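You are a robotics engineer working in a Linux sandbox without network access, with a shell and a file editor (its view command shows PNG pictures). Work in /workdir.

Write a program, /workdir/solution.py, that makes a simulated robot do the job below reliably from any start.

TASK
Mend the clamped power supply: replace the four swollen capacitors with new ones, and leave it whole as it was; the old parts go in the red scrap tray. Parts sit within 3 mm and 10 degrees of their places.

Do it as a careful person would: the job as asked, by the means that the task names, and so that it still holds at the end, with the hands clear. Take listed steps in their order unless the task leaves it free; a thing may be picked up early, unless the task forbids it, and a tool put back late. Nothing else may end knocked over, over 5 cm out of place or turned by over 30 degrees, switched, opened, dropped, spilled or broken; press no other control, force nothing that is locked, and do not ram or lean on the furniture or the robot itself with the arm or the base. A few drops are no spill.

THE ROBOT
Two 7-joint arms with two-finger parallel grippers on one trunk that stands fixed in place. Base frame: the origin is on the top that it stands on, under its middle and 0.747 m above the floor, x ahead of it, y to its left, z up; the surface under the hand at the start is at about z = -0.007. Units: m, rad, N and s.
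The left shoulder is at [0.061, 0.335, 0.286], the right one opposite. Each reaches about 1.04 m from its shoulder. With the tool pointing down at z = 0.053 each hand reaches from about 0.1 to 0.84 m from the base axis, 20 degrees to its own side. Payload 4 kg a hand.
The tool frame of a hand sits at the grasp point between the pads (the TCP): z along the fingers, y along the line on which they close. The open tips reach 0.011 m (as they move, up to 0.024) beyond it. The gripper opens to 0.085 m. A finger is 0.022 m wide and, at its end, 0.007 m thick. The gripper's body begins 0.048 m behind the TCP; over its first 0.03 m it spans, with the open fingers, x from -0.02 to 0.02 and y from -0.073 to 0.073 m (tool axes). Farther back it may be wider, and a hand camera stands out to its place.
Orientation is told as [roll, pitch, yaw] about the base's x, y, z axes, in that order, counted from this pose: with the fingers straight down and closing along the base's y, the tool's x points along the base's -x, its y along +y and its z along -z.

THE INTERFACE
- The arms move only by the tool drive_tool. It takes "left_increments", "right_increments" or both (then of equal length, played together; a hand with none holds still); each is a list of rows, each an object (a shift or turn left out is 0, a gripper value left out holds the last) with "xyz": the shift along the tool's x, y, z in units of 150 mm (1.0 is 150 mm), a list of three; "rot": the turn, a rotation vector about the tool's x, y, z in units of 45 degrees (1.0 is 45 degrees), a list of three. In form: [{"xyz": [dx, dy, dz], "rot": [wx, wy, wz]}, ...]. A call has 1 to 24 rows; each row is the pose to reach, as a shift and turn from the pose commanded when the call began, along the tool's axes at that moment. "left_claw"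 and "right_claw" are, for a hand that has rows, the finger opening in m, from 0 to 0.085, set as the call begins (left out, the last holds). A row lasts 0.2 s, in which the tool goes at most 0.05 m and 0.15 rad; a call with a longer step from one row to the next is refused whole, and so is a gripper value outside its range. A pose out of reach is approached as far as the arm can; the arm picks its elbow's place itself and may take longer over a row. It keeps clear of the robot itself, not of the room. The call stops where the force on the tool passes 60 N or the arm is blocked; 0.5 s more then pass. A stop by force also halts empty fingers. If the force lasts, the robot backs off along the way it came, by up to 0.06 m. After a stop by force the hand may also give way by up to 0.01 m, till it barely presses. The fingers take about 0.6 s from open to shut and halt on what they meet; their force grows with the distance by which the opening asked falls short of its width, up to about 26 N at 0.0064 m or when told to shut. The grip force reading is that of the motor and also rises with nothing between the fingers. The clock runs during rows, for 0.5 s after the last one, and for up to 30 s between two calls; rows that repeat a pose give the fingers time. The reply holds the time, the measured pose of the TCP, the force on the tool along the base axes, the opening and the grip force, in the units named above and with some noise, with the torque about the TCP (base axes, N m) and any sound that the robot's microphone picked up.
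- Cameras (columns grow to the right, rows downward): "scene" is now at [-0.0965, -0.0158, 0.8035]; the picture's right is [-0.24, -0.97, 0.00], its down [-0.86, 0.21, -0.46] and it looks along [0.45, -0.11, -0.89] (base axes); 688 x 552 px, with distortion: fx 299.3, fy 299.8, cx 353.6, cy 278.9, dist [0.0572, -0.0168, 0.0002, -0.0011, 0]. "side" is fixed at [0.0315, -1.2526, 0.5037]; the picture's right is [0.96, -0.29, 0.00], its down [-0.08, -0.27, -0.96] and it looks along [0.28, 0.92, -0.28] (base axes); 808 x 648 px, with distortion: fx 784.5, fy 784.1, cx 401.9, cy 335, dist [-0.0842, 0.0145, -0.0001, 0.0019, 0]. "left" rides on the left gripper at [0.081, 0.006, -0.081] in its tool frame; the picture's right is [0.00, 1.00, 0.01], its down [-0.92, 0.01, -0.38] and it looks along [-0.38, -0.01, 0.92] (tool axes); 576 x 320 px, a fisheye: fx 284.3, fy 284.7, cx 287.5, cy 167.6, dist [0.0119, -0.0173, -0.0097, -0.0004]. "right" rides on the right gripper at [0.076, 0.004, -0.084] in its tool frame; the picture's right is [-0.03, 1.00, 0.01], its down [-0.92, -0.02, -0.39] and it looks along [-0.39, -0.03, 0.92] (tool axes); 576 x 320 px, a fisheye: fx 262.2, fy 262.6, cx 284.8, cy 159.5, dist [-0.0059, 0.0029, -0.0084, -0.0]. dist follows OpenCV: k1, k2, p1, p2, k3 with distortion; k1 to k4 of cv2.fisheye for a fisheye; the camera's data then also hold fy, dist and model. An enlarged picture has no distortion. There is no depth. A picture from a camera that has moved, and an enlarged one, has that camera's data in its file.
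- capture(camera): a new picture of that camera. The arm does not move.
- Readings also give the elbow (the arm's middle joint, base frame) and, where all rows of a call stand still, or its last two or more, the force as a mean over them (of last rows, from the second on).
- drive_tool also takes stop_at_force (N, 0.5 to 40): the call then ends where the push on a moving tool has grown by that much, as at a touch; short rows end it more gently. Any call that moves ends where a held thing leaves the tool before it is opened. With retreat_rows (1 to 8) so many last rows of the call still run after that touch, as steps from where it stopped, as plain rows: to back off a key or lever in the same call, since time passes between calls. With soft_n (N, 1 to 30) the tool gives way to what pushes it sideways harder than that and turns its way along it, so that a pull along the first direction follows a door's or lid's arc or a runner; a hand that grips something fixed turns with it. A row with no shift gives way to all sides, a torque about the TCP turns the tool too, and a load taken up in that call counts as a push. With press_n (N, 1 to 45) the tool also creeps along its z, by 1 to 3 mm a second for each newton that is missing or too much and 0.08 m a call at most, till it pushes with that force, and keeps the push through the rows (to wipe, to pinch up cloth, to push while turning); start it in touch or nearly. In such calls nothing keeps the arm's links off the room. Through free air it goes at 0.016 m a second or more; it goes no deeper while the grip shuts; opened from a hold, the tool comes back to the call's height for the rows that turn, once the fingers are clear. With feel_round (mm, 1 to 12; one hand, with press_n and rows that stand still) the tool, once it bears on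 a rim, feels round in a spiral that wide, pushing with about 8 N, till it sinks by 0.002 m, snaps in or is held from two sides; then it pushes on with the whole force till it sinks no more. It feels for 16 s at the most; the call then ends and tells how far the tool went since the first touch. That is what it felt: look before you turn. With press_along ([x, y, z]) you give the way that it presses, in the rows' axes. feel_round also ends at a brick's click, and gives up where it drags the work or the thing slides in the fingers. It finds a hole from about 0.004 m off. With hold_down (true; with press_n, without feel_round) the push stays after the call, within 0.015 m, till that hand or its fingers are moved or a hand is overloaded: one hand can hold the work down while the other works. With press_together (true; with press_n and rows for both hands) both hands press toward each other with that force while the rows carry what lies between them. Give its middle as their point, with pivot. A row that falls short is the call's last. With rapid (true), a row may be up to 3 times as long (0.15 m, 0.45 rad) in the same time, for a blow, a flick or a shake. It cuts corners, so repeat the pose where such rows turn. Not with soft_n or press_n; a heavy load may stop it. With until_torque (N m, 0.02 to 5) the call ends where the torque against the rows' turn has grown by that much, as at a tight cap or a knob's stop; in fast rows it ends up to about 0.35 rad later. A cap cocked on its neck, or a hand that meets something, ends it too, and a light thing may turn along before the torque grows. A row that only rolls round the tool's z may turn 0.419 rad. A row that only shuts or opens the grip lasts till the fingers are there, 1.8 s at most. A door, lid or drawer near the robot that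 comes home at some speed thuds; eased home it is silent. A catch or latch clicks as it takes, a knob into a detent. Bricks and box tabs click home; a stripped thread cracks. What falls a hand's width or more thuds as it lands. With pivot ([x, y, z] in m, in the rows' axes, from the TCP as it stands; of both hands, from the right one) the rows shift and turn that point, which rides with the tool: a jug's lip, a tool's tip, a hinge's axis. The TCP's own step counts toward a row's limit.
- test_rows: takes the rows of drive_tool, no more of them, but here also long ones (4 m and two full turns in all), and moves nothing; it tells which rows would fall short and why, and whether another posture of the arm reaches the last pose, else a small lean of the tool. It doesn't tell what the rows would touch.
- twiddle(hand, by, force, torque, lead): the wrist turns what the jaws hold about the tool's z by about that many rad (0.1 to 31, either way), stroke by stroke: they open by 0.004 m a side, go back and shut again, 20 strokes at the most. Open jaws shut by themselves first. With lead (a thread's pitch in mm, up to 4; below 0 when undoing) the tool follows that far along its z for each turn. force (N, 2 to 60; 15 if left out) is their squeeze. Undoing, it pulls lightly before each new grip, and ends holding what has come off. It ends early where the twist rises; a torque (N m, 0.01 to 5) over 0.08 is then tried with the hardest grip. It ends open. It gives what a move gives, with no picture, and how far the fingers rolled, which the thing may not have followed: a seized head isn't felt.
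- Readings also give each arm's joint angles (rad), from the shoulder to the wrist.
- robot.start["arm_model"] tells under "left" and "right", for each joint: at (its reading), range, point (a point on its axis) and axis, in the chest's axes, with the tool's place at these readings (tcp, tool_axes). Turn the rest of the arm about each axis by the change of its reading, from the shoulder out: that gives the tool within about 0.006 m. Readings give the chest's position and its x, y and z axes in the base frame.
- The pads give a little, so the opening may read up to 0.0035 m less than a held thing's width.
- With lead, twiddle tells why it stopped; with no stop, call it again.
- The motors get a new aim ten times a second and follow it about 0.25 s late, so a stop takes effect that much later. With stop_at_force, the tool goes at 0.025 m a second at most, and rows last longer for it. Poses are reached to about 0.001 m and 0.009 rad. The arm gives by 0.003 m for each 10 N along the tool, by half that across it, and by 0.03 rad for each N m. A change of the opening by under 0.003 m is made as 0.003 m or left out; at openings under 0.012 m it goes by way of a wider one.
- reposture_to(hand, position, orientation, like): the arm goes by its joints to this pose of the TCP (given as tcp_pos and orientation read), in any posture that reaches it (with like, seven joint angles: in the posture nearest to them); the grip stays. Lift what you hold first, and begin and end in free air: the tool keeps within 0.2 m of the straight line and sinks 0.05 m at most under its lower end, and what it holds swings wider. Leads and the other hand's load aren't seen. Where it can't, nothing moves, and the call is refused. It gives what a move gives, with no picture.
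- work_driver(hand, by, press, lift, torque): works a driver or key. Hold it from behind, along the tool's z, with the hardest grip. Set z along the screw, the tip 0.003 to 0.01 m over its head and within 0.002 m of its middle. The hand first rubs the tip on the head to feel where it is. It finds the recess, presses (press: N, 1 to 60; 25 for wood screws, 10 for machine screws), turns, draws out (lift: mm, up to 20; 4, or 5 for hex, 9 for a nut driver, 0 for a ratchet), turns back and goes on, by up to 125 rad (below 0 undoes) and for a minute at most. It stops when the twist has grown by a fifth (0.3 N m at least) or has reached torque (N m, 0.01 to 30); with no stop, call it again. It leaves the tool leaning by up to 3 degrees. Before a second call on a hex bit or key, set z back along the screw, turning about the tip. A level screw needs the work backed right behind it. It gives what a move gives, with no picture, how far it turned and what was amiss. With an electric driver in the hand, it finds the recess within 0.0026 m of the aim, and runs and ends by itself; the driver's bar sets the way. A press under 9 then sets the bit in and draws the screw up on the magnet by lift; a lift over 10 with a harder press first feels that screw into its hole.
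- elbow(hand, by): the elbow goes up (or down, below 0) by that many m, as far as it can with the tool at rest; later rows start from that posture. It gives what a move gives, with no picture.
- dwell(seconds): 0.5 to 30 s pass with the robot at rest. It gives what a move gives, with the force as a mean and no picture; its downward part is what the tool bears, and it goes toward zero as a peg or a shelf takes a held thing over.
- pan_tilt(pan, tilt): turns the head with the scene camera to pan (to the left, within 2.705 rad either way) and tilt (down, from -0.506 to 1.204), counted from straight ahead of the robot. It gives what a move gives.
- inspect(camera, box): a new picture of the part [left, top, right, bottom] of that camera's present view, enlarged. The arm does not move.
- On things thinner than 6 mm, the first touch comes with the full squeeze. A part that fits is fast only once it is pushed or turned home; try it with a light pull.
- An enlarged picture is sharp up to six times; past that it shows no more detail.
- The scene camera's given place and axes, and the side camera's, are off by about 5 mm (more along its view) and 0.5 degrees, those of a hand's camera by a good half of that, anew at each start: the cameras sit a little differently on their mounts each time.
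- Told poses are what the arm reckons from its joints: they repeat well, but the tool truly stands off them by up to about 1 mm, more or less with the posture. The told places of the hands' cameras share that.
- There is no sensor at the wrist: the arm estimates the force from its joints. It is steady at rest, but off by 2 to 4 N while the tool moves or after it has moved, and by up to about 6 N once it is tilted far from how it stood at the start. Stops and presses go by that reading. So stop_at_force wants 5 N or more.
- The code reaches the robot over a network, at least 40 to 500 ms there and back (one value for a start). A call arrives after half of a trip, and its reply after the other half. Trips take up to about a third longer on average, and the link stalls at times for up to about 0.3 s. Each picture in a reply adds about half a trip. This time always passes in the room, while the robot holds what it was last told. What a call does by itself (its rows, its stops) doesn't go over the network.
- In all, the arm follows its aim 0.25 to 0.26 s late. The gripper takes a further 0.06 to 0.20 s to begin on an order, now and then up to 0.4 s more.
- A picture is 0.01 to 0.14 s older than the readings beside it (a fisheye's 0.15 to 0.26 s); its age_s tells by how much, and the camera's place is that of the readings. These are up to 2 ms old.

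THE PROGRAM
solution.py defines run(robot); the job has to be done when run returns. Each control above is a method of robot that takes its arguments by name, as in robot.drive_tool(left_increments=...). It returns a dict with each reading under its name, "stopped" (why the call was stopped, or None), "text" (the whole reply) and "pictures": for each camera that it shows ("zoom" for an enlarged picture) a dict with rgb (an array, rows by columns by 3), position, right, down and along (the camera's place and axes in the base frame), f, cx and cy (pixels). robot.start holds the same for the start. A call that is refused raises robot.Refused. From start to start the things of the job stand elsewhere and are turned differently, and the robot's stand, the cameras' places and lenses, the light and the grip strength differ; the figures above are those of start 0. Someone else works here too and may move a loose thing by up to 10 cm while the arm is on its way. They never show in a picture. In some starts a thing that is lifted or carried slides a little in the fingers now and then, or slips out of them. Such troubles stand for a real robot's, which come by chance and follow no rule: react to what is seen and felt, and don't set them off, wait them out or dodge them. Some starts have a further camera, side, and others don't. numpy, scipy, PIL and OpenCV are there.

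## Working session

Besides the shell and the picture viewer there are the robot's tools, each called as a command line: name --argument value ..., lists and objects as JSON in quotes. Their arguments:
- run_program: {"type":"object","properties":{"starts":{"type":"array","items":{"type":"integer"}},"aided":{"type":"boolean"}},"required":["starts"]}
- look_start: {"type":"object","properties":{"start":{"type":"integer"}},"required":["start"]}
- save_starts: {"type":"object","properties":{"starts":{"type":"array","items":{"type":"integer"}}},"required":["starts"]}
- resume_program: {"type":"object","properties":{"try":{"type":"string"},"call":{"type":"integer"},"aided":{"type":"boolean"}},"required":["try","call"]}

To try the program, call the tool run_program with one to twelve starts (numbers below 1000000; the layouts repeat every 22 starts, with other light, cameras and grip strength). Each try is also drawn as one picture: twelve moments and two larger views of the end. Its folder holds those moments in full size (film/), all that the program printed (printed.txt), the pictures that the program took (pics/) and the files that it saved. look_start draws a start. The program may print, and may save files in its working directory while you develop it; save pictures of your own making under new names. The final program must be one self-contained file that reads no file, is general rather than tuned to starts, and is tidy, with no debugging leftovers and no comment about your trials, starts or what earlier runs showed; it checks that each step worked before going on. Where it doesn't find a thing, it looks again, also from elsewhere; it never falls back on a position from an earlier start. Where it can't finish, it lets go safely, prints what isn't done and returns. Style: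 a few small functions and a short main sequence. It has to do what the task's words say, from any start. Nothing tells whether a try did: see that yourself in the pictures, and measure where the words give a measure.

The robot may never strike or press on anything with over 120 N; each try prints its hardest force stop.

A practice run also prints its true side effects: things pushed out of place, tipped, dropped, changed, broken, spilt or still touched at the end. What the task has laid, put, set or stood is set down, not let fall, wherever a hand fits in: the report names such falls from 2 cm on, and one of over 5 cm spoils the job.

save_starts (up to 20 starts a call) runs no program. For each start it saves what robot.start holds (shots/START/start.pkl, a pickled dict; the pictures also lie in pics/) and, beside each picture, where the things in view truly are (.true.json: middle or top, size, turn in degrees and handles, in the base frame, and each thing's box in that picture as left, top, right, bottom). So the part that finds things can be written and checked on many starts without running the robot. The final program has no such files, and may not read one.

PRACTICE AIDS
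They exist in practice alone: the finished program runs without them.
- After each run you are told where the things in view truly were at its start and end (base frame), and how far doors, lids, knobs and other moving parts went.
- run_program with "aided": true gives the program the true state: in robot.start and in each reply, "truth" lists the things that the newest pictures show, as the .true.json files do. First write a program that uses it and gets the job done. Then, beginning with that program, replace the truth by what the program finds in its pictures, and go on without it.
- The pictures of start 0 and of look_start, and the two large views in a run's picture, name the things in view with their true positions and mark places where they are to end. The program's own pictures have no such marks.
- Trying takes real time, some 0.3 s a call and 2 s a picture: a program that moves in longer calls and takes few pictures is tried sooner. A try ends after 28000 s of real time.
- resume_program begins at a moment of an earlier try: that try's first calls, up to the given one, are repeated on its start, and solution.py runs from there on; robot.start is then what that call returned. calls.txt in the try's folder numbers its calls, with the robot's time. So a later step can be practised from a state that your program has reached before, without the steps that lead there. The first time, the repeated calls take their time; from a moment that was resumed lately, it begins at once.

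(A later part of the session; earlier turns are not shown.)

```bash
cd /workdir && cat src/d_parts.py && cat ed.py && cat build.py
```

```text
# ---------------------------------------------------------------- measuring a capacitor

# edge width, weight of the edges, spread in place and in turn, number of fits kept
CAN_STAGES = [(2.5 * MM, 0.3, 5 * MM, 0.4, 3),
              (1.0 * MM, 1, 1.5 * MM, 0.15, 2),
              (0.4 * MM, 2, 0.5 * MM, 0.04, 1)]


def silhouette(middles, size, eye, margin, bevels=(0.5 * MM, 0.5 * MM)):
    """Points on the outline of cans (poses of their middles), grown by the margin.

    They come twelve each for the far end, the near end and the two sides.
    """
    sight = place(inv(middles), eye)[:, 0]
    facing = np.arctan2(sight[:, 1], sight[:, 0])[:, None]
    arc, side = np.linspace(-1.4, 1.4, 12), np.linspace(-0.85, 0.85, 12)
    limb = np.full(12, np.arccos(size.radius / max(norm(sight[0, :2]), 2 * size.radius)))
    angles = facing + np.concatenate([arc, arc + np.pi, limb, -limb])
    heights = np.sign(sight[:, 2:]) * np.concatenate([0 * arc - 1, 0 * arc + 1, side, side])
    grown = margin - np.repeat([*bevels, 0, 0], 12)
    return place(middles, circle(angles, size.radius + grown, heights * (size.length / 2 + grown)))


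def sleeve_mask(view, point, old):
    """A view whose layers all tell where a sleeve is: deep blue on a new can, brown on an old one.

    Gaps that lettering, stripe and gloss leave in it are closed.
    """
    near = view.sample(floor_grid(point, 0.02, MM), 0.5 * MM).reshape(-1, 3)
    layers = cv2.GaussianBlur(view.layers, (0, 0), 1)
    if old:
        darkest = np.percentile(near[:, LIGHT] + 9 * (near @ BROWN < 0.25), 10)
        mask = np.minimum(layers @ BROWN - 0.12, darkest + 0.5 - layers[..., LIGHT])
    else:
        mask = layers[..., BLUE] - np.percentile(near[:, BLUE], 99) + 0.42
    gap = 7 * MM * view.focal / norm(point - view.eye)
    return view.showing(closed(np.clip(mask / 0.14, 0, 1), gap))


def fit_can(views, masks, starts, size, stages=CAN_STAGES):
    """The best pose for the middle of a can of this size, from several starts, and its score."""
    def middles(trials):
        return start @ pose(trials[:, :3], vectors(trials[:, 3], trials[:, 4], 0))

    def contrast(trials):
        total, poses = 0, middles(trials)
        margins = (-2.5 * MM - width / 2, -width, width, width + 0.7 * MM)
        for view, mask in zip(views, masks):
            core, inside, outside, beyond = (silhouette(poses, size, view.eye, margin)
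                                             for margin in margins)
            sleeve = 0.5 * mask.sample(core, width * 0.7) - mask.sample(beyond, width * 0.7)
            total += sleeve[..., 0] + weight * edge_contrast(view, inside, outside, width * 0.7)
        return total.mean(axis=1) / len(views)

    for width, weight, shift, turn, kept in stages:
        fits = []
        for start in starts:
            best, score = search(contrast, [shift] * 3 + [turn] * 2, count=160)
            fits.append((middles(best[None])[0], score))
        fits.sort(key=itemgetter(1), reverse=True)
        starts = [middle for middle, _ in fits[:kept]]
    return fits[0]


def pin_evidence(views, can):
    """How clearly two thin lines stand out from the bottom of the can, at their best roll."""
    size = can.size
    side, depth = combinations((0, np.pi), np.linspace(0.15, 0.85, 6) * size.pin_length)
    pins = place(can.pose, circle(around(48)[:24, None] + side, size.pin_pitch / 2, -depth))
    total, offsets = 0, np.arange(-6, 7).reshape(-1, 1, 1, 1) * 0.3 * MM
    for view in views:
        sight = unit(view.eye - origin(can.pose))
        across = unit(np.cross(sight, axis(can.pose)))
        scans = view.sample(pins + offsets * across, 0.2 * MM)
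        left, middle, right = scans[:-8], scans[4:-4], scans[8:]
        line = np.sqrt(np.maximum(((middle - left) * (middle - right)).sum(axis=-1), 0))
        total += np.tanh(3 * line.max(axis=0)).mean(axis=1)
    return total.max() / len(views)


def top_evidence(masks, can):
    """Above zero where the can's top is seen to be bare metal, below where it is blue."""
    radii = np.tile([0.3, 0.6], 8) * can.size.radius
    disc = place(can.pose, circle(around(16), radii, can.size.length))
    return sum(max(axis(can.pose) @ unit(mask.eye - can.point(1)) - 0.3, 0)
               * (1 - 2 * mask.sample(disc, 0.2 * MM).mean()) for mask in masks)


def find_capacitor(views, point, sizes, old):
    """The capacitor, new or old, that lies or stands near the point, or None."""
    masks = [sleeve_mask(view, point, old) for view in views]
    offsets = vectors(*combinations(*[np.linspace(-0.02, 0.02, 17)] * 3))
    filled = np.mean([mask.sample(point + offsets, 8 * MM)[:, 0] for mask in masks], axis=0)
    point = point + offsets[np.argmax(filled - 150 * norm(offsets, axis=1) ** 2)]
    starts = [frame(point, (1, 2, 3), way) for way in (X, Y, Z, X + Y, X - Y)]
    fits = [(*fit_can(views, masks, starts, size), size) for size in sizes]
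    fits += [(*fit_can(views, masks, [fit[0] for fit in fits] * 2, size), size) for size in sizes]
    middle, score, size = max(fits, key=itemgetter(1))
    ends = [Capacitor(middle @ pose(turn=turn * X) @ pose(-size.length / 2 * Z), size, old)
            for turn in (0, np.pi)]
    can = max(ends, key=lambda end: pin_evidence(views, end) + top_evidence(masks, end))
    sleeve = [view.sample(silhouette(middle[None], size, view.eye, -4 * MM), MM) for view in views]
    blue = np.percentile(np.array(sleeve)[..., BLUE], 80) > 0.35
    return can if score > 1.2 and blue != old else None


def drift(view, can):
    """How far, along the ground, the can lies from where it was measured; None if it is gone."""
    mask = sleeve_mask(view, can.point(0.5), can.old)
    stages = [(width, weight, shift, 0.01, 1) for width, weight, shift, *_ in CAN_STAGES[1:]]
    middle, score = fit_can([view], [mask], [can.box()[0]], can.size, stages)
    sight, offset = origin(middle) - view.eye, origin(middle) - can.point(0.5)
    offset -= sight * offset[2] / sight[2]
    return offset if score > 1.1 and norm(offset) < 4.5 * MM else None


def align_with_cross(views, can):
    """The can turned so that its x lies along the nearest arm of the cross on its top."""
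    turned, arm = can.pose @ pose(turn=around(720)[:, None] * Z), np.linspace(0.2, 0.75, 10)
    line, *beside = (place(turned, vectors(arm * can.size.disc, side * 0.8 * MM, can.size.length))
                     for side in (0, 1, -1))
    darker = sum(edge_contrast(view, side, line, 0.3 * MM, X).mean(axis=1)
                 for view in views for side in beside)
    return replace(can, pose=turned[270 + np.roll(darker, 90).reshape(4, -1).sum(axis=0).argmax()])


def fit_top(views, can, shift, tilt):
    """Refines the pose of a new capacitor whose top is in sight; also gives the fit's score.

    Shift and tilt tell how unsure the pose is.
    """
    size, bevels = can.size, (0.3 * MM, 0.7 * MM)
    weights = np.repeat([0.5, 0.15, 0.175, 0.175], 12) / 12

    def middles(trials):
        tops = pose(trials[:, :3] + size.length * Z, vectors(trials[:, 3], trials[:, 4], 0))
        return can.pose @ tops @ pose(-size.length / 2 * Z)

    def contrast(trials):
        total, poses, margins = 0, middles(trials), (-width, width)
        rims = [place(poses, circle(around(40), size.disc + margin, size.length / 2))
                for margin in margins]
        for view in views:
            outlines = [silhouette(poses, size, view.eye, margin, bevels) for margin in margins]
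            total += edge_contrast(view, *rims, width * 0.7, (0.5, -1, 0)).mean(axis=1)
            total += edge_contrast(view, *outlines, width * 0.7, (-0.5, 2, 0)) @ weights
        return total / len(views) - 0.01 * norm(trials[:, 3:] / tilt, axis=1) ** 2

    best = None
    for width, share in ((1.3 * MM, 1), (0.6 * MM, 0.4), (0.22 * MM * len(views), 0.2)):
        best, score = search(contrast, share * np.repeat([shift, tilt], [3, 2]), best, count=320)
    fitted = replace(can, pose=middles(best[None])[0] @ pose(-size.length / 2 * Z))
    return align_with_cross(views, fitted), score


def find_stripe(views, can):
    """The can turned to that arm of its cross which points at the stripe, and how clear that is."""
    size, turned = can.size, can.pose @ pose(turn=around(4)[:, None] * Z)
    rim = size.disc + np.linspace(0.2, 0.7, 4) * (size.radius - size.disc)
    band, sleeve = (np.array([place(turned, circle(side * angle, rim, size.length - 0.3 * MM))
                              for side in (1, -1)]) for angle in (0.16, 0.46))
    edges = np.array([edge_contrast(view, band, sleeve, 0.2 * MM, (0.4, -1, 0)) for view in views])
    paler = edges.mean(axis=3).min(axis=1).mean(axis=0)
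    second, first = np.argsort(paler)[-2:]
    return replace(can, pose=turned[first]), paler[first] - paler[second]


def fit_seat(views, seat):
    """The pose of an empty seat, from its white ring and the white mark in it, and the contrast."""
    radius, line = seat.size.ring, 0.4 * MM
    angles, spoke = around(60), np.linspace(0.15, 0.85, 10) * seat.size.ring
    unmarked, sides = angles[np.abs(angles) > MARK + 0.15], np.repeat([1, -1], len(spoke))
    edges = np.vstack([circle(angles, radius), circle(unmarked, radius - 2 * line),
                       circle(sides * MARK, np.tile(spoke, 2))])
    outward = np.vstack([circle(angles), -circle(unmarked), circle(sides * (MARK + np.pi / 2))])
    depths = np.repeat([line, np.inf], [len(edges) - len(sides), len(sides)])[:, None]

    def contrast(trials):
        poses = seat.pose @ pose(trials[:, :3], trials[:, 3:] * Z)
        inside = edges - np.minimum(width, depths) * outward
        white, bare = place(poses, inside), place(poses, inside + 2 * width * outward)
        return np.mean([edge_contrast(view, white, bare, width * 0.7, (0.7, 0.7, -0.7))
                        for view in views], axis=(0, 2))

    best = None
    for width in (1.5 * MM, 0.6 * MM, 0.25 * MM):
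        best, score = search(contrast, np.multiply((1.2, 1.2, 1, 10), width), best)
    return seat.pose @ pose(best[:3], best[3] * Z), score


import re
def sub(f,a,b):
    f=f'/workdir/src/{f}.py' if '/' not in f else f; s=open(f).read(); assert s.count(a)==1,(f,s.count(a),a[:60]); open(f,'w').write(s.replace(a,b))
def func(f,name,new):
    """replace a top-level function or a method"""
    f=f'/workdir/src/{f}.py'; s=open(f).read(); m=re.search(rf'^( *)def {name}\(',s,re.M); ind=len(m[1])
    e=re.compile(rf'\n\n+(?= {{0,{ind}}}\S|\Z)').search(s,m.end())
    new=new.strip('\n')
    open(f,'w').write(s[:m.start()]+new+s[e.start():] if new else s[:m.start()]+s[e.end():])
import sys,glob
s=''.join(open(f).read() for f in sorted(glob.glob('src/*.py'))).rstrip()+'\n'
open('core.py','w').write(s)
open('solution.py','w').write(s+''.join('\n\n'+open(f'dev/{n}.py').read() for n in sys.argv[1:]))
```

```bash
cd /workdir && cat src/a_base.py src/b_arm.py
```

```text
"""Replaces the four swollen capacitors of the clamped power supply.

The head camera maps the bench; the hand cameras measure each part from close by.  The old
capacitors are pulled and set down in the tray.  One hand picks each new one up by its pin end and
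passes it to the other, which finds its stripe, turns that to the white mark and presses it home.
Poses are 4 x 4 matrices in the base frame, and most functions take whole stacks of them.
"""
from contextlib import suppress
from copy import copy
from dataclasses import dataclass, replace
from functools import partial
from itertools import cycle, product
from operator import attrgetter, itemgetter

import cv2
import numpy as np
from numpy.linalg import inv, norm
from scipy.spatial.transform import Rotation

MM = 0.001
X, Y, Z = np.eye(3)
RANDOM = np.random.default_rng(0)


class Setback(Exception):
    """A step did not work; the message says which."""


# ---------------------------------------------------------------- geometry

def pose(shift=(0, 0, 0), turn=(0, 0, 0)):
    """The pose with this origin and this rotation vector."""
    shift, turn = np.broadcast_arrays(np.asarray(shift, float), np.asarray(turn, float))
    result = np.tile(np.eye(4), shift.shape[:-1] + (1, 1))
    rotation = Rotation.from_rotvec(turn.reshape(-1, 3).copy())
    result[..., :3, :3] = rotation.as_matrix().reshape(shift.shape + (3,))
    result[..., :3, 3] = shift
    return result


def frame(origin, x, z):
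    """The pose with this origin and z axis whose x axis is nearest to x."""
    z = unit(z)
    y = unit(np.cross(z, x))
    result = pose(origin + 0 * y)
    result[..., :3, 0], result[..., :3, 1], result[..., :3, 2] = np.cross(y, z), y, z
    return result


def place(poses, points):
    """Points given in the frames of the poses, told in the outer frame."""
    return points @ np.swapaxes(poses[..., :3, :3], -1, -2) + poses[..., None, :3, 3]


def origin(poses):
    return poses[..., :3, 3]


def axis(poses, index=2):
    return poses[..., :3, index]


def unit(vectors):
    return vectors / (norm(vectors, axis=-1, keepdims=True) + 1e-12)


def vectors(x, y, z):
    return np.stack(np.broadcast_arrays(x, y, z), axis=-1).astype(float)


def circle(angles, radius=1.0, z=0.0):
    return vectors(radius * np.cos(angles), radius * np.sin(angles), z)


def around(count):
    return np.linspace(-np.pi, np.pi, count, endpoint=False)


def combinations(*values):
    """One flat array for each list of values; together they run through all combinations."""
    return [grid.ravel() for grid in np.meshgrid(*values, indexing="ij")]


def rotation_vector(poses):
    return Rotation.from_matrix(poses[..., :3, :3]).as_rotvec()


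def search(score, spread, start=None, rounds=14, count=240):
    """The parameters near start with the highest score (cross-entropy method), and that score."""
    spread = np.asarray(spread, float)
    mean = np.zeros(len(spread)) if start is None else np.asarray(start, float)
    scatter = np.eye(len(spread))
    for _ in range(rounds):
        steps = RANDOM.multivariate_normal(0 * mean, scatter, count)
        best = steps[np.argsort(-score(mean + steps * spread))[:count // 8]]
        mean = mean + best.mean(axis=0) * spread
        scatter = 0.2 * scatter + 0.8 * best.T @ best / len(best)
    return mean, float(score(mean[None])[0])


# ---------------------------------------------------------------- pictures

LIGHT, BLUE, RED = range(3)


class View:
    """An enlarged picture as layers of lightness, blueness and redness, with its camera."""

    def __init__(self, picture, correction=np.eye(4)):
        camera = correction @ frame(picture["position"], picture["right"], picture["along"])
        self.eye, self.axes = origin(camera), camera[:3, :3]
        self.focal, self.centre = picture["f"], np.array([picture["cx"], picture["cy"]])
        red, green, blue = cv2.split(np.log(picture["rgb"].astype(np.float32) + 12))
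        self.layers = cv2.merge([(red + green + blue) / 3, blue - (red + green) / 2, red - green])
        self.blurred = {}

    def showing(self, layer):
        """The same view with all its layers replaced by this one."""
        view = copy(self)
        view.layers, view.blurred = cv2.merge([np.float32(layer)] * 3), {}
        return view

    def pixels(self, points):
        local = (points - self.eye) @ self.axes
        return local[..., :2] / np.maximum(local[..., 2:], MM) * self.focal + self.centre

    def shows(self, points):
        pixels = self.pixels(points)
        return np.all((pixels >= 0) & (pixels < self.layers.shape[1::-1]), axis=-1)

    def sample(self, points, blur):
        """The layers where the points appear, smoothed over about that length on the thing."""
        distance = norm(points.reshape(-1, 3).mean(axis=0) - self.eye)
        level = round(2 * np.log2(max(blur * self.focal / distance, 0.5)))
        if level not in self.blurred:
            self.blurred[level] = cv2.GaussianBlur(self.layers, (0, 0), 2 ** (level / 2))
        pixels = self.pixels(points).astype(np.float32).reshape(-1, points.shape[-2], 2)
        values = cv2.remap(self.blurred[level], pixels, None, cv2.INTER_LINEAR,
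                           borderMode=cv2.BORDER_REPLICATE)
        return values.reshape(points.shape)


def zoom_box(camera, direction, half_angle):
    """The box of a camera's picture round a direction that is given in the camera's axes."""
    sideways = norm(direction[:2]) + 1e-9
    fisheye = camera.get("model") == "fisheye"
    radius = np.arctan2(sideways, direction[2]) if fisheye else sideways / direction[2]
    middle = direction[:2] / sideways * radius * camera["f"] + [camera["cx"], camera["cy"]]
    size = np.array(camera["rgb"].shape[1::-1])
    half = np.minimum(half_angle * camera["f"], size / 2)
    middle = np.clip(middle, half, size - half)
    return [int(value) for value in (*(middle - half), *(middle + half))]


# ---------------------------------------------------------------- arms

UPPER_ARM, FOREARM, HAND = 0.421, 0.314, 0.310
TIP = 0.0235                                    # how far the nearly shut tips reach beyond the TCP
PADS_MIDDLE, PADS_SIZE = (11.5, 0, 2.8), (33.6, 11.5)  # mm; the shut pads' side toward the camera
TOP_DEPTH = 0.014                               # how far the tips reach down a can from its top
PARKED = (0, -0.2, 0, 0.8, 0, 1.5)              # hand high up, out of the head camera's way
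DOWNWARD = np.diag([-1.0, 1.0, -1.0])           # the tool's axes at orientation zero


def hand_spheres(opening):
    """Spheres (x, y, z, radius) in the tool frame that cover the fingers, wrist and cameras."""
    gap = opening / 2 / MM
    fingers = [(x, gap + 3.5, z, 3.7) for x in (-7.5, 0, 7.5) for z in (20, 12, 2)]
    fingers += [(x, gap + y, 23, 0.7) for x in (-10.5, 10.5) for y in (0.5, 7)]
    fingers += [(0, gap + 8, 10, 8), (0, gap + 10, -5, 11), (0, gap + 26, -30, 12)]
    fingers += [(x, gap + 12, -25, 10) for x in (-11, 11)] + [(0, 55, -62, 18)]
    body = [(0, 0, -78, 38), (0, 0, -120, 46), (0, 0, -170, 50), (0, 0, -230, 50), (0, 0, -310, 65)]
    body += [(x, y, z, r) for x, z, r in ((90, -95, 28), (-42, -115, 24), (62, -160, 28))
             for y in (-22, 22)]
    return np.array(fingers + [(x, -y, z, r) for x, y, z, r in fingers] + body) * MM


class Arm:
    """One arm with its gripper and camera."""

    def __init__(self, robot, name):
        self.robot, self.name, self.reading = robot, name, robot.start
        model = robot.start["arm_model"][name]
        self.shoulder = np.multiply(model["point"][0], [1, 1, 0]) + robot.start["chest position"]
        self.limits = np.array(model["range"]).T
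        turn = np.sign(model["axis"][0][2])
        self.signs = np.array([turn, 1, -turn, 1, -turn, 1, -turn])
        self.lens = robot.start["pictures"][name]
        self.mount = inv(self.pose) @ frame(*(self.lens[k] for k in ("position", "right", "along")))
        self.mount_error = np.zeros(3)
        self.aim, self.claw = self.pose, self.opening
        self.load = None                        # the capacitor last gripped, in the tool's frame
        self.sounds = ""                        # what was heard since the fingers last moved
        self.dead_ends = []                     # the postures to which it did not get

    @property
    def pose(self):
        result = pose(self.reading[f"{self.name}_tcp_pos"])
        turn = Rotation.from_euler("xyz", self.reading[f"{self.name}_orientation"])
        result[:3, :3] = turn.as_matrix() @ DOWNWARD
        return result

    @property
    def joints(self):
        return self.signs * self.reading[f"{self.name}_joint angles"]

    @property
    def opening(self):
        return self.reading[f"{self.name}_grip_width"]

    @property
    def parked(self):
        return np.abs(self.joints[:6] - PARKED).max() < 0.1

    @property
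    def holding(self):
        return self.claw == 0 and self.opening > 8 * MM

    def tool_at(self, joints):
        """The tool's poses for joint angles."""
        result = pose(self.shoulder)
        for index, length in enumerate((0, 0, UPPER_ARM, 0, FOREARM, 0, HAND)):
            result = result @ pose(length * Z, joints[..., index, None] * (Y if index % 2 else Z))
        return result @ pose(turn=np.pi * Z)

    def joints_for(self, tools):
        """Joint angles, with the elbow up, for poses of the tool."""
        x, y, z = np.moveaxis(origin(tools) - HAND * axis(tools) - self.shoulder, -1, 0)
        cosine = (x * x + y * y + z * z - UPPER_ARM ** 2 - FOREARM ** 2) / (2 * UPPER_ARM * FOREARM)
        bearing, elbow = np.arctan2(y, x), np.arccos(np.clip(cosine, -1, 1))
        lift = (np.arctan2(np.hypot(x, y), z)
                - np.arctan2(FOREARM * np.sin(elbow), UPPER_ARM + FOREARM * np.cos(elbow)))
        forearm = pose(turn=vectors(0, 0, bearing)) @ pose(turn=vectors(0, lift + elbow, 0))
        wrist = inv(forearm) @ tools
        side = np.where(wrist[..., 0, 2] < 0, -1, 1)
        return np.stack([bearing, lift, 0 * lift, elbow,
                         np.arctan2(side * wrist[..., 1, 2], side * wrist[..., 0, 2]),
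                         side * np.arccos(np.clip(wrist[..., 2, 2], -1, 1)),
                         np.arctan2(-side * wrist[..., 2, 1], side * wrist[..., 2, 0])], axis=-1)

    def elbow_for(self, tools):
        bearing, lift = np.moveaxis(self.joints_for(tools)[..., :2], -1, 0)
        return self.shoulder + UPPER_ARM * circle(bearing, np.sin(lift), np.cos(lift))

    def turn_to(self, tools):
        """How far the joint that has the longest way must turn for each pose."""
        return np.abs(self.joints_for(tools) - self.joints).max(axis=-1)

    def ease(self, tools):
        """By how much (rad) the poses keep the arm from its limits and from a straight wrist."""
        joints = self.joints_for(tools)
        room = np.minimum(joints - self.limits[0], self.limits[1] - joints).min(axis=-1)
        return np.minimum.reduce([room, joints[..., 3] - 0.35, np.abs(joints[..., 5]),
                                  1.5 - np.abs(joints[..., 4])])

    def doubt(self, tools):
        """How much each pose is like those to which the arm did not get."""
        gaps = [norm(self.joints_for(tools) - posture, axis=-1) for posture in self.dead_ends]
        return sum(np.exp(-(gap / 0.6) ** 2) for gap in gaps)

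    def swing(self, joints, halvings=2):
        """Goes to a posture by the joints, in halves where the whole way is refused."""
        target = self.tool_at(joints)
        angles = Rotation.from_matrix(target[:3, :3] @ DOWNWARD).as_euler("xyz")
        try:
            self.reading = self.robot.reposture_to(
                hand=self.name, position=origin(target).tolist(), orientation=angles.tolist(),
                like=(self.signs * joints).tolist())
        except self.robot.Refused as refusal:
            if not halvings:
                raise Setback(f"the {self.name} arm can't get there ({refusal})") from refusal
            for stop in ((self.joints + joints) / 2, joints):
                self.swing(stop, halvings - 1)
        self.aim = self.pose if self.reading["stopped"] else target
        if self.reading["stopped"]:
            raise Setback(f"the {self.name} arm was stopped on its way ({self.reading['stopped']})")

    def rows(self, target, step, rest=0):
        """Rows for a straight way to the target, with some more that stay there."""
        way = inv(self.aim) @ target
        shift, turn = origin(way), rotation_vector(way)
        count = int(min(24 - rest, max(norm(shift) / step, norm(turn) / 0.12) + 1))
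        shares = np.minimum(np.arange(1, count + rest + 1) / count, 1)
        return {f"{self.name}_increments": [{"xyz": (share * shift / 0.15).tolist(),
                                             "rot": (share * turn / (np.pi / 4)).tolist()}
                                            for share in shares]}

    def move(self, target, step=0.025, rest=0, claw=None, **options):
        """Goes straight to the target; tells whether the move ran to its end."""
        if claw is not None:
            options[f"{self.name}_claw"] = self.claw = float(claw)
            self.sounds = ""
        self.reading = self.robot.drive_tool(**self.rows(target, step, rest), **options)
        self.sounds += self.reading.get("heard", "")
        arrived = not self.reading["stopped"] and norm(origin(self.pose - target)) < 3 * MM
        self.aim = target if arrived and "press_n" not in options else self.pose
        return arrived

    def shift(self, offset, **options):
        return self.move(pose(offset) @ self.aim, **options)

    def grip(self, opening):
        self.move(self.aim, rest=1, claw=opening)

    def look(self, point, radius):
        """An enlarged picture of what lies within the radius of the point."""
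        direction = place(inv(self.pose @ self.mount), point)[0]
        box = zoom_box(self.lens, direction, radius / norm(direction))
        picture = self.robot.inspect(camera=self.name, box=box)["pictures"]["zoom"]
        return View(picture, pose(self.pose[:3, :3] @ self.mount_error))
```

```bash
cd /workdir && cat src/c_bench.py src/e_cell.py; cat t24.py
```

```text
# ---------------------------------------------------------------- the things on the bench
# Nominal sizes in mm, to be multiplied by the measured scale; blocks are (x0, x1, y0, y1, top).

MAT_SIZE, MAT_THICKNESS = (750, 550), 12
TABLE = (-2000, 2000, -2000, 2000, -MAT_THICKNESS)
RACK = (289, 351, -232, 25, 12)
WALLS = [(-2000, 2000, 295, 900, 2000), (-1200, -600, -2000, 2000, 2000)]
LEAFLET_FOOT, LEAFLET_LEAN, LEAFLET = (50, 65, 0), np.radians(30), (-222, 222, 0, 110, 318)
BOARD_SIZE, BOARD_HEIGHT, BOARD_EDGE = (191.7, 196.8), 26, 1.5
CHASSIS = (-112, 112, -105, 105, 2)
COMPONENTS = [(-8, 30, 36, 68, 22), (-3, 23, -16, 7, 20), (47, 80, 52, 73, 21),
              (-3, 26, -69, -52, 21), (-80, -56, -79, -55, 12), (-46, -22, -79, -55, 12)]
SMALL_COMPONENTS = [(-17, -7, 76, 86, 14), (29, 39, 22, 32, 14), (31, 41, -85, -75, 14),
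                    (-68, -50, 79, 87, 13), (52, 82, -90, -82, 11)]
CLAMPS = [(x - 10, x + 10, y - 8, y + 8, 10) for x in (-100, 100) for y in (-82, 82)]
SEATS = {"C2": (-45, 46, "large"), "C1": (-45, -12, "large"),
         "C4": (62, 0, "small"), "C3": (62, -52, "small")}      # in the leaflet's order
SIZES = {"large": (12.5, 32, 9, 6, 10, 17.5), "small": (9, 28, 6.5, 6, 7.5, 14)}
MARK = np.radians(55)                           # half the angle of the white sector in a seat
TRAY_HEIGHT, TRAY_FLOOR = 36, 4
ROBOT_FEET = [(-60, 65, -45, 45, 130), (-160, 10, -35, 35, 900),
              (5, 115, 275, 385, 350), (5, 115, -385, -275, 350)]

# Weights of a view's layers that set each thing off from what surrounds it.
BOARD_COLOUR, MAT_COLOUR, TRAY_COLOUR = (0, -2, 0), (0, 2, -1), (0, -0.5, 1)
WOOD_COLOUR, BROWN = (1, -1, 0), (0, -1, 1)


@dataclass(frozen=True)
class Size:
    """The measures of one kind of capacitor and of the ring that is printed round its seat."""
    name: str
    radius: float
    length: float
    disc: float
    pin_length: float
    pin_pitch: float
    ring: float


@dataclass(eq=False)
class Capacitor:
    """Its pose lies in the can's bottom, with z toward the top and x toward the stripe."""
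    pose: np.ndarray
    size: Size
    old: bool = False

    def point(self, share):
        return origin(self.pose) + share * self.size.length * axis(self.pose)

    def box(self, margin=0.0):
        half = np.array([0.9 * self.size.radius, 0.9 * self.size.radius, self.size.length / 2])
        return self.pose @ pose(half * Z), half + margin

    def lowest(self):
        """The height of its lowest point."""
        overhang = self.size.radius * norm(axis(self.pose)[:2])
        pins = self.point(-self.size.pin_length / self.size.length)
        return min(pins[2], self.point(0)[2] - overhang, self.point(1)[2] - overhang)

    def moved(self, by):
        return replace(self, pose=by @ self.pose)

    def is_at(self, point, within=0.016):
        return norm((self.point(0.5) - point)[:2]) < within


def blocks(base, scale, listed, depth=40):
    """Boxes (middle pose, half sizes) for blocks that are listed in the frame base."""
    corners = np.array([[(x0, y0, -depth), (x1, y1, top)] for x0, x1, y0, y1, top in listed])
    return [(base @ pose((high + low) / 2), (high - low) / 2) for low, high in corners * scale * MM]


def distance_to(boxes, points):
    nearest = np.full(points.shape[:-1], np.inf)
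    for middle, half in boxes:
        excess = np.abs((points - origin(middle)) @ middle[:3, :3]) - half
        nearest = np.minimum(nearest, norm(np.maximum(excess, 0), axis=-1)
                             + np.minimum(excess.max(axis=-1), 0))
    return nearest


def in_line(boxes, eye, points):
    """Whether the line of sight through each point meets one of the boxes."""
    met = np.zeros(points.shape[:-1], bool)
    for middle, half in boxes:
        start, ways = place(inv(middle), eye), (points - eye) @ middle[:3, :3] + 1e-9
        spans = np.array([(-half - start) / ways, (half - start) / ways])
        met |= spans.max(axis=0).min(axis=-1) > np.maximum(spans.min(axis=0).max(axis=-1), 0)
    return met


@dataclass
class Bench:
    """Where the top of the blue mat and of the circuit board lie, and what stands on them."""
    mat: np.ndarray
    board: np.ndarray
    scale: float
    tray: tuple = None

    def size(self, name):
        return Size(name, *np.multiply(SIZES[name], self.scale * MM))

    def seats(self):
        """The capacitors, by name, as they stand when they are home."""
        return {name: Capacitor(self.board @ frame(vectors(x, y, 0) * self.scale * MM, -Y, Z),
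                                self.size(kind)) for name, (x, y, kind) in SEATS.items()}

    def walls(self):
        return blocks(self.mat, self.scale, WALLS)

    def leaflet(self):
        foot = self.mat @ pose(np.multiply(LEAFLET_FOOT, self.scale * MM), -LEAFLET_LEAN * X)
        return blocks(foot, self.scale, [LEAFLET], 0)

    def tray_walls(self):
        if self.tray is None:
            return []
        x, y = self.tray[1] / MM
        return blocks(self.tray[0], 1, [(-x, 8 - x, -y, y, 0), (x - 8, x, -y, y, 0),
                                        (-x, x, -y, 8 - y, 0), (-x, x, y - 8, y, 0),
                                        (-x, x, -y, y, TRAY_FLOOR - TRAY_HEIGHT)])

    def supply(self):
        return blocks(self.board, self.scale, [CHASSIS])

    def slab(self):
        x, y = np.divide(MAT_SIZE, 2)
        return blocks(self.mat, self.scale, [(-x, x, -y, y, 0)], 500)

    def rack(self):
        return blocks(self.mat, self.scale, [RACK])

    def resting_places(self):
        """A grid of the places where the middle of a loose capacitor may be."""
        grid = floor_grid((0.42, 0, origin(self.mat)[2] + 0.01), 0.68, 2 * MM)
        grid[distance_to(self.slab(), grid) > 0.011] -= MAT_THICKNESS * MM * Z
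        grid[distance_to(self.supply(), grid) < 0] += BOARD_HEIGHT * MM * Z
        return grid

    def ground(self):
        return self.slab() + blocks(self.mat, self.scale, [TABLE], 500)

    def fixtures(self):
        return (blocks(self.board, self.scale, [CHASSIS] + COMPONENTS + SMALL_COMPONENTS + CLAMPS)
                + self.rack() + self.leaflet() + self.tray_walls() + self.walls()
                + blocks(pose(), 1, ROBOT_FEET))


# ---------------------------------------------------------------- finding the large things

def floor_grid(middle, half, step):
    ticks = np.arange(-half, half, step)
    return vectors(ticks[None, :], ticks[:, None], 0) + middle


def closed(mask, width):
    """The mask with all gaps filled that are less than so many cells wide."""
    return cv2.morphologyEx(np.float32(mask), cv2.MORPH_CLOSE, np.ones([int(width) | 1] * 2))


def blobs(mask, grid, thickness):
    """The grid points of each patch of the mask that is so many cells thick, largest first."""
    kernel = cv2.getStructuringElement(cv2.MORPH_ELLIPSE, (thickness, thickness))
    count, labels = cv2.connectedComponents(
        cv2.morphologyEx(mask.astype(np.uint8), cv2.MORPH_OPEN, kernel))
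    return sorted((grid[labels == label] for label in range(1, count)), key=len, reverse=True)


def enclose(patches, name):
    """Pose and half sides (the longer first) of the rectangle round the largest patch."""
    if not patches:
        raise Setback(f"the {name} is not to be seen")
    (x, y), sides, angle = cv2.minAreaRect((patches[0][:, :2] / MM).astype(np.float32))
    turn = np.radians(angle + (90 if sides[0] < sides[1] else 0))
    return pose((x * MM, y * MM, patches[0][0, 2]), turn * Z), np.sort(sides)[::-1] * MM / 2


def edge_contrast(view, inside, outside, blur, colour=None):
    """How much more of the colour (weights of the layers) lies inside; without one, any step."""
    step = view.sample(inside, blur) - view.sample(outside, blur)
    return np.tanh(3 * norm(step, axis=-1) if colour is None else step @ np.float32(colour))


def fit_rectangle(views, start, half, colour, spread, widths):
    """Fits a rectangle, from coarse edge widths to fine.

    The spread is that of x, y, z, turn and scale.  Gives the pose, the scale and the contrast.
    """
    along = np.linspace(-0.75, 0.75, 25)
    outward = np.repeat([X, -X, Y, -Y], len(along), axis=0)
    edge = (outward + np.cross(Z, outward) * np.tile(along, 4)[:, None]) * [*half, 0]

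    def contrast(trials):
        poses = start @ pose(trials[:, :3], trials[:, 3:4] * Z)
        inside, outside = (place(poses, edge * (1 + trials[:, 4, None, None]) + way * outward)
                           for way in (-width, width))
        return np.mean([edge_contrast(view, inside, outside, width * 0.7, colour)
                        for view in views], axis=(0, 2))

    best = None
    for width in widths:
        best, score = search(contrast, np.multiply(spread, (width / widths[0]) ** 0.7), best)
    return start @ pose(best[:3], best[3] * Z), 1 + best[4], score


def spot_board(view):
    """The rough pose and scale of the circuit board in a view of the whole bench."""
    grid = floor_grid((0.45, 0, 0.03), 0.45, 3 * MM)
    layers = view.sample(grid, 3 * MM)
    warmth = np.clip(-layers[..., BLUE] - layers[..., RED] / 2, -0.2, 0.6) * view.shows(grid)
    middle = grid.reshape(-1, 3)[cv2.blur(warmth, (55, 55)).argmax()]
    half = np.multiply(BOARD_SIZE, MM / 2)
    fits = [fit_rectangle([view], pose(middle, turn * Z), half, -Y, (0.015, 0.015, 0, 0.15, 0.03),
                          (10 * MM, 3 * MM)) for turn in around(4) / 4]
    board, scale, contrast = max(fits, key=itemgetter(2))
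    if contrast < 0.2:
        raise Setback("the power supply is not to be seen")
    tops = np.array([((x0 + x1) / 2 + side * (x1 - x0), (y0 + y1) / 2, top - 3)
                     for x0, x1, y0, y1, top in COMPONENTS for side in (-0.3, 0.3)])
    turned = board @ pose(turn=around(4)[:, None] * Z)
    covered = view.sample(place(turned, tops * scale * MM), 3 * MM)[..., BLUE].mean(axis=-1)
    return turned[covered.argmax()], scale


def find_mat(view, board, scale):
    """The pose of the blue mat, which lies turned much as the board does."""
    grid = floor_grid(origin(board) - BOARD_HEIGHT * scale * MM * Z, 0.7, 4 * MM)
    layers = view.sample(grid, 3 * MM)
    blueness, seen = layers[..., BLUE] - layers[..., RED] / 2, view.shows(grid)
    mask = seen & (blueness > np.percentile(blueness[seen], (40, 96)).mean())
    rough, _ = enclose(blobs(mask, grid, 3), "blue mat")
    rough = frame(origin(rough), axis(rough, 0) * np.sign(axis(rough, 0) @ axis(board, 0)), Z)
    return fit_rectangle([view], rough, np.multiply(MAT_SIZE, scale * MM / 2), MAT_COLOUR,
                         (0.02, 0.02, 0, 0.04, 0), (20 * MM, 7 * MM, 2.5 * MM))[0]


def find_tray(views, bench):
    """The pose and the half sides of the red tray's rim."""
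    grid = floor_grid(origin(bench.mat) + TRAY_HEIGHT * MM * Z, 0.5, 2 * MM)
    others = bench.leaflet() + bench.rack() + bench.supply()
    red = distance_to(bench.slab(), grid) < 0.12
    for view in views:
        red &= view.shows(grid) & ~in_line(others, view.eye, grid)
        red &= view.sample(np.array([grid, grid - 0.02 * Z]), MM)[..., RED].min(axis=0) > 0.3
    patches = blobs(closed(red, 5), grid, 3)
    return enclose([patch for patch in patches if len(patch) > 800], "scrap tray")


def spot_new_parts(views, bench, seated):
    """Rough places of things that are bluer than the mat, the largest first."""
    grid = bench.resting_places()
    on_mat = distance_to(bench.slab(), grid) < 0.011
    ignored = bench.leaflet() + [can.box(5 * MM) for can in seated]
    excess = np.full(grid.shape[:2], -1.0)
    for view in views:
        seen = view.shows(grid) & ~in_line(ignored, view.eye, grid)
        blueness = view.sample(grid, MM)[..., BLUE]
        ground = np.percentile(blueness[seen & on_mat if (seen & on_mat).any() else on_mat], 75)
        excess = np.maximum(excess, np.where(seen, blueness - ground, -1))
    warm = [(middle, half - (0.012, 0.012, -1)) for middle, half in bench.rack() + bench.supply()]
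    excess += 0.25 * (distance_to(warm, grid) < 0)
    patches = blobs(closed(excess > 0.16, 5), grid, 2)
    return [patch.mean(axis=0) for patch in patches if 12 < len(patch) < 1500]


def spot_old_parts(before, after, bench):
    """Rough places outside the tray where something small and dark has come to lie."""
    grid, (rim, half) = bench.resting_places(), bench.tray
    ignored = bench.leaflet() + [(rim, np.append(half, MM))]
    darkened = np.zeros(grid.shape[:2], bool)
    for earlier, later in zip(before, after):
        then, now = (view.sample(grid, 1.5 * MM)[..., LIGHT] for view in (earlier, later))
        darker = np.minimum(*(cv2.blur(layer, (35, 35)) - layer for layer in (now, now - then)))
        darkened |= (darker > 0.15) & later.shows(grid) & ~in_line(ignored, later.eye, grid)
    return [patch.mean(axis=0) for patch in blobs(closed(darkened, 5), grid, 3) if len(patch) > 15]


# ---------------------------------------------------------------- moving about and looking

GAZES = [{"pan": -0.1, "tilt": 1.05}, {"pan": 0.25, "tilt": 0.95}, {"pan": -0.45, "tilt": 0.95}]
HOPELESS = -3.5                                 # the merit below which a course can't be followed


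def downward(point, leans=(0, 0.25, 0.5), yaws=16):
    """Tool poses at the point with the fingers down, turned and leaning all ways."""
    yaw, lean, way = combinations(around(yaws), leans, around(8))
    keep = (lean > 0) | (way == 0)
    return pose(point, circle(way, lean)[keep]) @ frame(0, circle(yaw[keep]), -Z)


def backed(tools, *distances):
    """For each tool pose, those that lie so far back along its fingers."""
    return tools[..., None, :, :] @ pose(-np.outer(distances, Z))


def sphere_room(boxes, tools, opening):
    """Where the hand's spheres are at the tool's poses, and how far each is from the boxes."""
    spheres = hand_spheres(opening)
    middles = place(tools, spheres[:, :3])
    return middles, distance_to(boxes, middles) - spheres[:, 3]


def clearance(boxes, tools, opening):
    return sphere_room(boxes, tools, opening)[1].min(axis=-1)


def detours(arm, goal, spread):
    """Routes to the goal by two stops each, which lie about the spread off the straight way."""
    shares = np.sort(RANDOM.uniform(-0.3, 1.3, (60, 2, 2)).clip(0, 1), axis=1)
    on_way = arm.tool_at(arm.joints + shares.repeat([6, 1], axis=2) * (goal - arm.joints))
    stops = pose(spread * (Z + RANDOM.normal(0, 0.6, (60, 2, 3)))) @ on_way
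    ease = arm.ease(stops).min(axis=1)
    postures = arm.joints_for(stops[ease >= min(ease.max(), 0.03)])
    return np.array([[arm.joints, *between, goal] for between in postures])


def plan_route(arm, goal, boxes):
    """Postures that lead to the goal, straight or by the lowest of some detours that is clear."""
    routes = np.array([[arm.joints, goal]])
    end_middles, end_rooms = sphere_room(boxes, arm.tool_at(routes[0]), arm.opening)
    for berth, spread in product((0.03, 0.01), (0.02, 0.04, 0.06, 0.09, 0.13, 0.18, 0.25, 0.25, 0)):
        ways = np.hstack(np.linspace(routes[:, :-1], routes[:, 1:], 50 // len(routes[0])))
        tools = arm.tool_at(ways)
        middles, rooms = sphere_room(boxes, tools, arm.opening)
        from_ends = norm(middles[:, :, None] - end_middles, axis=-1)
        needed = np.minimum((end_rooms + 5 * berth * from_ends).min(axis=2) - 4 * MM, berth)
        clear = np.all(rooms > needed, axis=(1, 2))
        if clear.any():
            lengths = norm(np.diff(routes, axis=1), axis=2).sum(axis=1)
            effort = origin(tools)[..., 2].max(axis=1) + 0.1 * lengths
            return routes[clear][effort[clear].argmin(), 1:]
        routes = detours(arm, goal, spread)
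    raise Setback(f"the {arm.name} hand finds no clear way")


def lean_of(tools):
    return np.arccos(np.clip(-axis(tools)[..., 2], -1, 1))


def shortfall(margins, wanted):
    """0 where all margins are as wide as wanted, -1 where the least is nil, far less beyond."""
    least = margins.min(axis=-1)
    return np.minimum(least / wanted - 1, 0) - 2 * (least < 0)


class Cell:
    """The robot together with what it knows of the bench."""

    def __init__(self, robot):
        self.robot = robot
        self.arms = [Arm(robot, "left"), Arm(robot, "right")]
        self.gazes, self.gaze, self.head_error = cycle(GAZES), None, None
        self.bench, self.seats, self.first_views = None, {}, []
        self.seated, self.loose, self.tried_grips = [], [], []
        self.scrapper, self.laying = None, None  # the arm that fills the tray, and how it does
        self.scrap_area = 0.0                    # how much of the tray's floor is covered

    def other(self, arm):
        return self.arms[arm is self.arms[0]]

    def obstacles(self, besides=None):
        cans = [can.box() for can in self.seated + self.loose if can is not besides]
        return self.bench.ground() + self.bench.fixtures() + cans

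    def free_spot(self):
        """A clear place on the mat that both hands reach."""
        half = np.multiply(MAT_SIZE, self.bench.scale * MM / 2) - 0.07
        spots = place(self.bench.mat, vectors(*combinations(*np.linspace(-half, half, 40).T), 0))
        things = self.bench.fixtures() + [can.box() for can in self.loose]
        room = np.minimum(distance_to(things, spots), 0.085)
        reaches = np.array([norm(spots - arm.shoulder, axis=1) for arm in self.arms])
        return spots[np.argmax(room - 0.15 * np.abs(reaches - 0.58).max(axis=0))]

    def comfort(self, arm, courses, ease=0.22):
        """How well each course (a few tool poses) suits the arm's joints and elbow."""
        walls = self.bench.walls()
        needed = min(distance_to(walls, arm.shoulder), 0.11)
        elbow_room = distance_to(walls, arm.elbow_for(courses)) - needed
        return (1.3 * shortfall(arm.ease(courses) - 0.03, ease) + shortfall(elbow_room, 0.03)
                - 2 * arm.doubt(courses[..., 0, :, :]))

    def choose(self, courses, opening, arms, besides=None, wanted=0.015, bonus=0.0):
        """The best arm and course (by its index) for room, reach and an upright hand; its merit."""
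        room = clearance(self.obstacles(besides), courses, opening)
        merits = bonus + 2 * shortfall(room, wanted) - lean_of(courses[:, 0]) + [
            self.comfort(arm, courses) - 0.08 * arm.turn_to(courses[:, 0]) for arm in arms]
        hand, index = np.unravel_index(merits.argmax(), merits.shape)
        return arms[hand], index, merits.max()

    def park(self, *arms):
        for arm in arms:
            if not arm.parked:
                roll = np.clip(arm.joints[6], -0.3, 0.3)
                self.travel(arm, arm.tool_at(np.append(PARKED, roll)), alone=False)

    def travel(self, arm, target, alone=True):
        """Takes the hand to a far pose; the other one parks first, if this one is to be alone."""
        if alone:
            self.park(self.other(arm))
        goal = arm.joints_for(target)
        try:
            for stop in plan_route(arm, goal, self.obstacles() if self.bench else []):
                arm.swing(stop)
        except Setback:
            arm.dead_ends.append(goal)
            raise

    def head_views(self, tiles):
        """Views of the bench from the head, cut into so many tiles each way."""
        self.park(*self.arms)
        self.robot.pan_tilt(**self.gaze)
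        lens, half, views = self.robot.start["pictures"]["scene"], np.array([0.8, 0.62]) / tiles, []
        for tile in product(range(1 - tiles, tiles, 2), repeat=2):
            box = zoom_box(lens, np.append(0.9 * half * tile, 1), half)
            views.append(View(self.robot.inspect(camera="scene", box=box)["pictures"]["zoom"],
                              self.head_error))
        return views

    def close_views(self, point, radius=0.045, distance=0.1):
        """Views of a point from three sides, by the hand that gets there most easily."""
        triangle = vectors([-0.015, -0.115, -0.115], [0, -0.07, 0.07], 0)
        courses = downward(point, yaws=12)[:, None] @ pose(triangle + distance * (0.45 * X - Z))
        arm, index, merit = self.choose(courses, 0.085, self.arms, wanted=0.025)
        if merit < HOPELESS:
            raise Setback("neither hand gets there to look")
        self.travel(arm, courses[index, 0])
        views = []
        for station in courses[index]:
            arm.move(station, rest=2, claw=0.085)
            views.append(arm.look(point, radius))
        return views

    def sweep(self):
        """A hand's views of one part of the bench after the other, for what the head can't see."""
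        for x, y in product((0.15, 0.4, -0.1, -0.35), (0, -0.26)):
            with suppress(Setback):
                yield self.close_views(place(self.bench.mat, vectors(x, y, 0))[0], 0.2, 0.22)


def calibrate_camera(cell, arm):
    """Finds how far the hand's camera sits off its told place, from a view of the shut pads."""
    courses = downward(cell.free_spot(), (0, 0.25))[:, None] @ pose((0.04, 0, -0.09))
    cell.travel(arm, courses[cell.choose(courses, 0.085, [arm])[1], 0])
    arm.move(arm.aim, rest=6, claw=0)
    told = arm.pose @ frame(np.multiply(PADS_MIDDLE, MM), Z, X)
    seen, _, contrast = fit_rectangle(
        [arm.look(origin(told), 0.04)], told, np.multiply(PADS_SIZE, MM / 2), None,
        (0.002, 0.002, 0.002, 0.003, 0), (1.5 * MM, 0.6 * MM, 0.25 * MM))
    if contrast < 0.5:
        raise Setback(f"the {arm.name} camera doesn't show the pads")
    arm.mount_error += origin(told - seen) @ arm.pose[:3, :3]


def measure_board(cell):
    """The circuit board's pose and the scale of the things, from close by."""
    bench = cell.bench
    views = cell.close_views(origin(bench.board), 0.16, 0.19)
    board, factor, contrast = fit_rectangle(
        views, bench.board, np.multiply(BOARD_SIZE, bench.scale * MM / 2), BOARD_COLOUR,
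        (0.01, 0.01, 0.01, 0.02, 0.03), (8 * MM, 2.5 * MM, 0.8 * MM))
    if contrast < 0.28:
        raise Setback("the circuit board can't be measured")
    return board, bench.scale * factor


def measure_mat(cell):
    """The mat's pose, from close views of the wooden rack that is fixed on it."""
    bench, (x0, x1, y0, y1, top) = cell.bench, np.multiply(RACK, cell.bench.scale * MM)
    rack, half = pose(((x0 + x1) / 2, (y0 + y1) / 2, top)), ((x1 - x0) / 2, (y1 - y0) / 2)
    views = cell.close_views(origin(bench.mat @ rack), 0.16, 0.17)
    seen, _, contrast = fit_rectangle(views, bench.mat @ rack, half, WOOD_COLOUR,
                                      (0.006, 0.006, 0, 0.015, 0), (5 * MM, 2 * MM, MM))
    if contrast < 0.28:
        raise Setback("the wooden rack can't be measured")
    return seen @ inv(rack)


def survey(cell):
    """Maps the bench: roughly from the head, then exactly with the hands' cameras."""
    cell.gaze, cell.head_error = next(cell.gazes), pose()
    overview, = cell.head_views(1)
    board, scale = spot_board(overview)
    cell.bench = bench = Bench(find_mat(overview, board, scale), board, scale)
    bench.tray, cell.seated = find_tray([overview], bench), list(bench.seats().values())
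    for arm in reversed(cell.arms):
        calibrate_camera(cell, arm)
    board, bench.scale = measure_board(cell)
    from_head, _, _ = fit_rectangle(
        [overview], board, np.multiply(BOARD_SIZE, bench.scale * MM / 2), BOARD_COLOUR,
        (0.01, 0.01, 0, 0.02, 0), (10 * MM, 4 * MM, 1.5 * MM))
    cell.head_error = board @ inv(from_head)
    bench.board = board @ pose(BOARD_EDGE * MM * Z)
    bench.mat = bench.board @ inv(from_head) @ find_mat(overview, from_head, bench.scale)
    bench.mat = measure_mat(cell)
    bench.tray = find_tray(cell.close_views(origin(bench.tray[0]), 0.16, 0.17), bench)
    cell.seats, cell.first_views = bench.seats(), cell.head_views(2)
    cell.seated = list(cell.seats.values())


from off import *
from core import *
D=pickle.load(open('data/trays.pkl','rb'))
def mask(layers,inside):
    usual = np.percentile(layers[inside], 60, axis=0)
    dark = (usual - layers) @ (1, -1/3, 1/2) > 0.3
    bare = layers[..., RED] > np.where(dark, max(0.7*usual[RED],0.65), 0.6*usual[RED]-0.12)
    return inside&~(closed(bare|~inside,5)>0)
ims=[]
for k,R in D.items():
    A=[int(mask(l,i).sum()) for l,i,_ in R]
    l,i,im=R[-1]; m=np.uint8(mask(l,i)); im=im.copy(); im[cv2.dilate(m,np.ones((3,3)))>m]=(0,255,0); ims.append(im)
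    d=np.diff(A)
    if len(A)!=8: 
        if k[:3] not in('023','024'): print(k,A)
    elif A[0]>30 or abs(d[1::2]).max()>90 or d[0:4:2].min()<500 or d[4::2].min()<280 or d.max()>1150: print(k,A[0],d)
sheet(ims,14,100)
```

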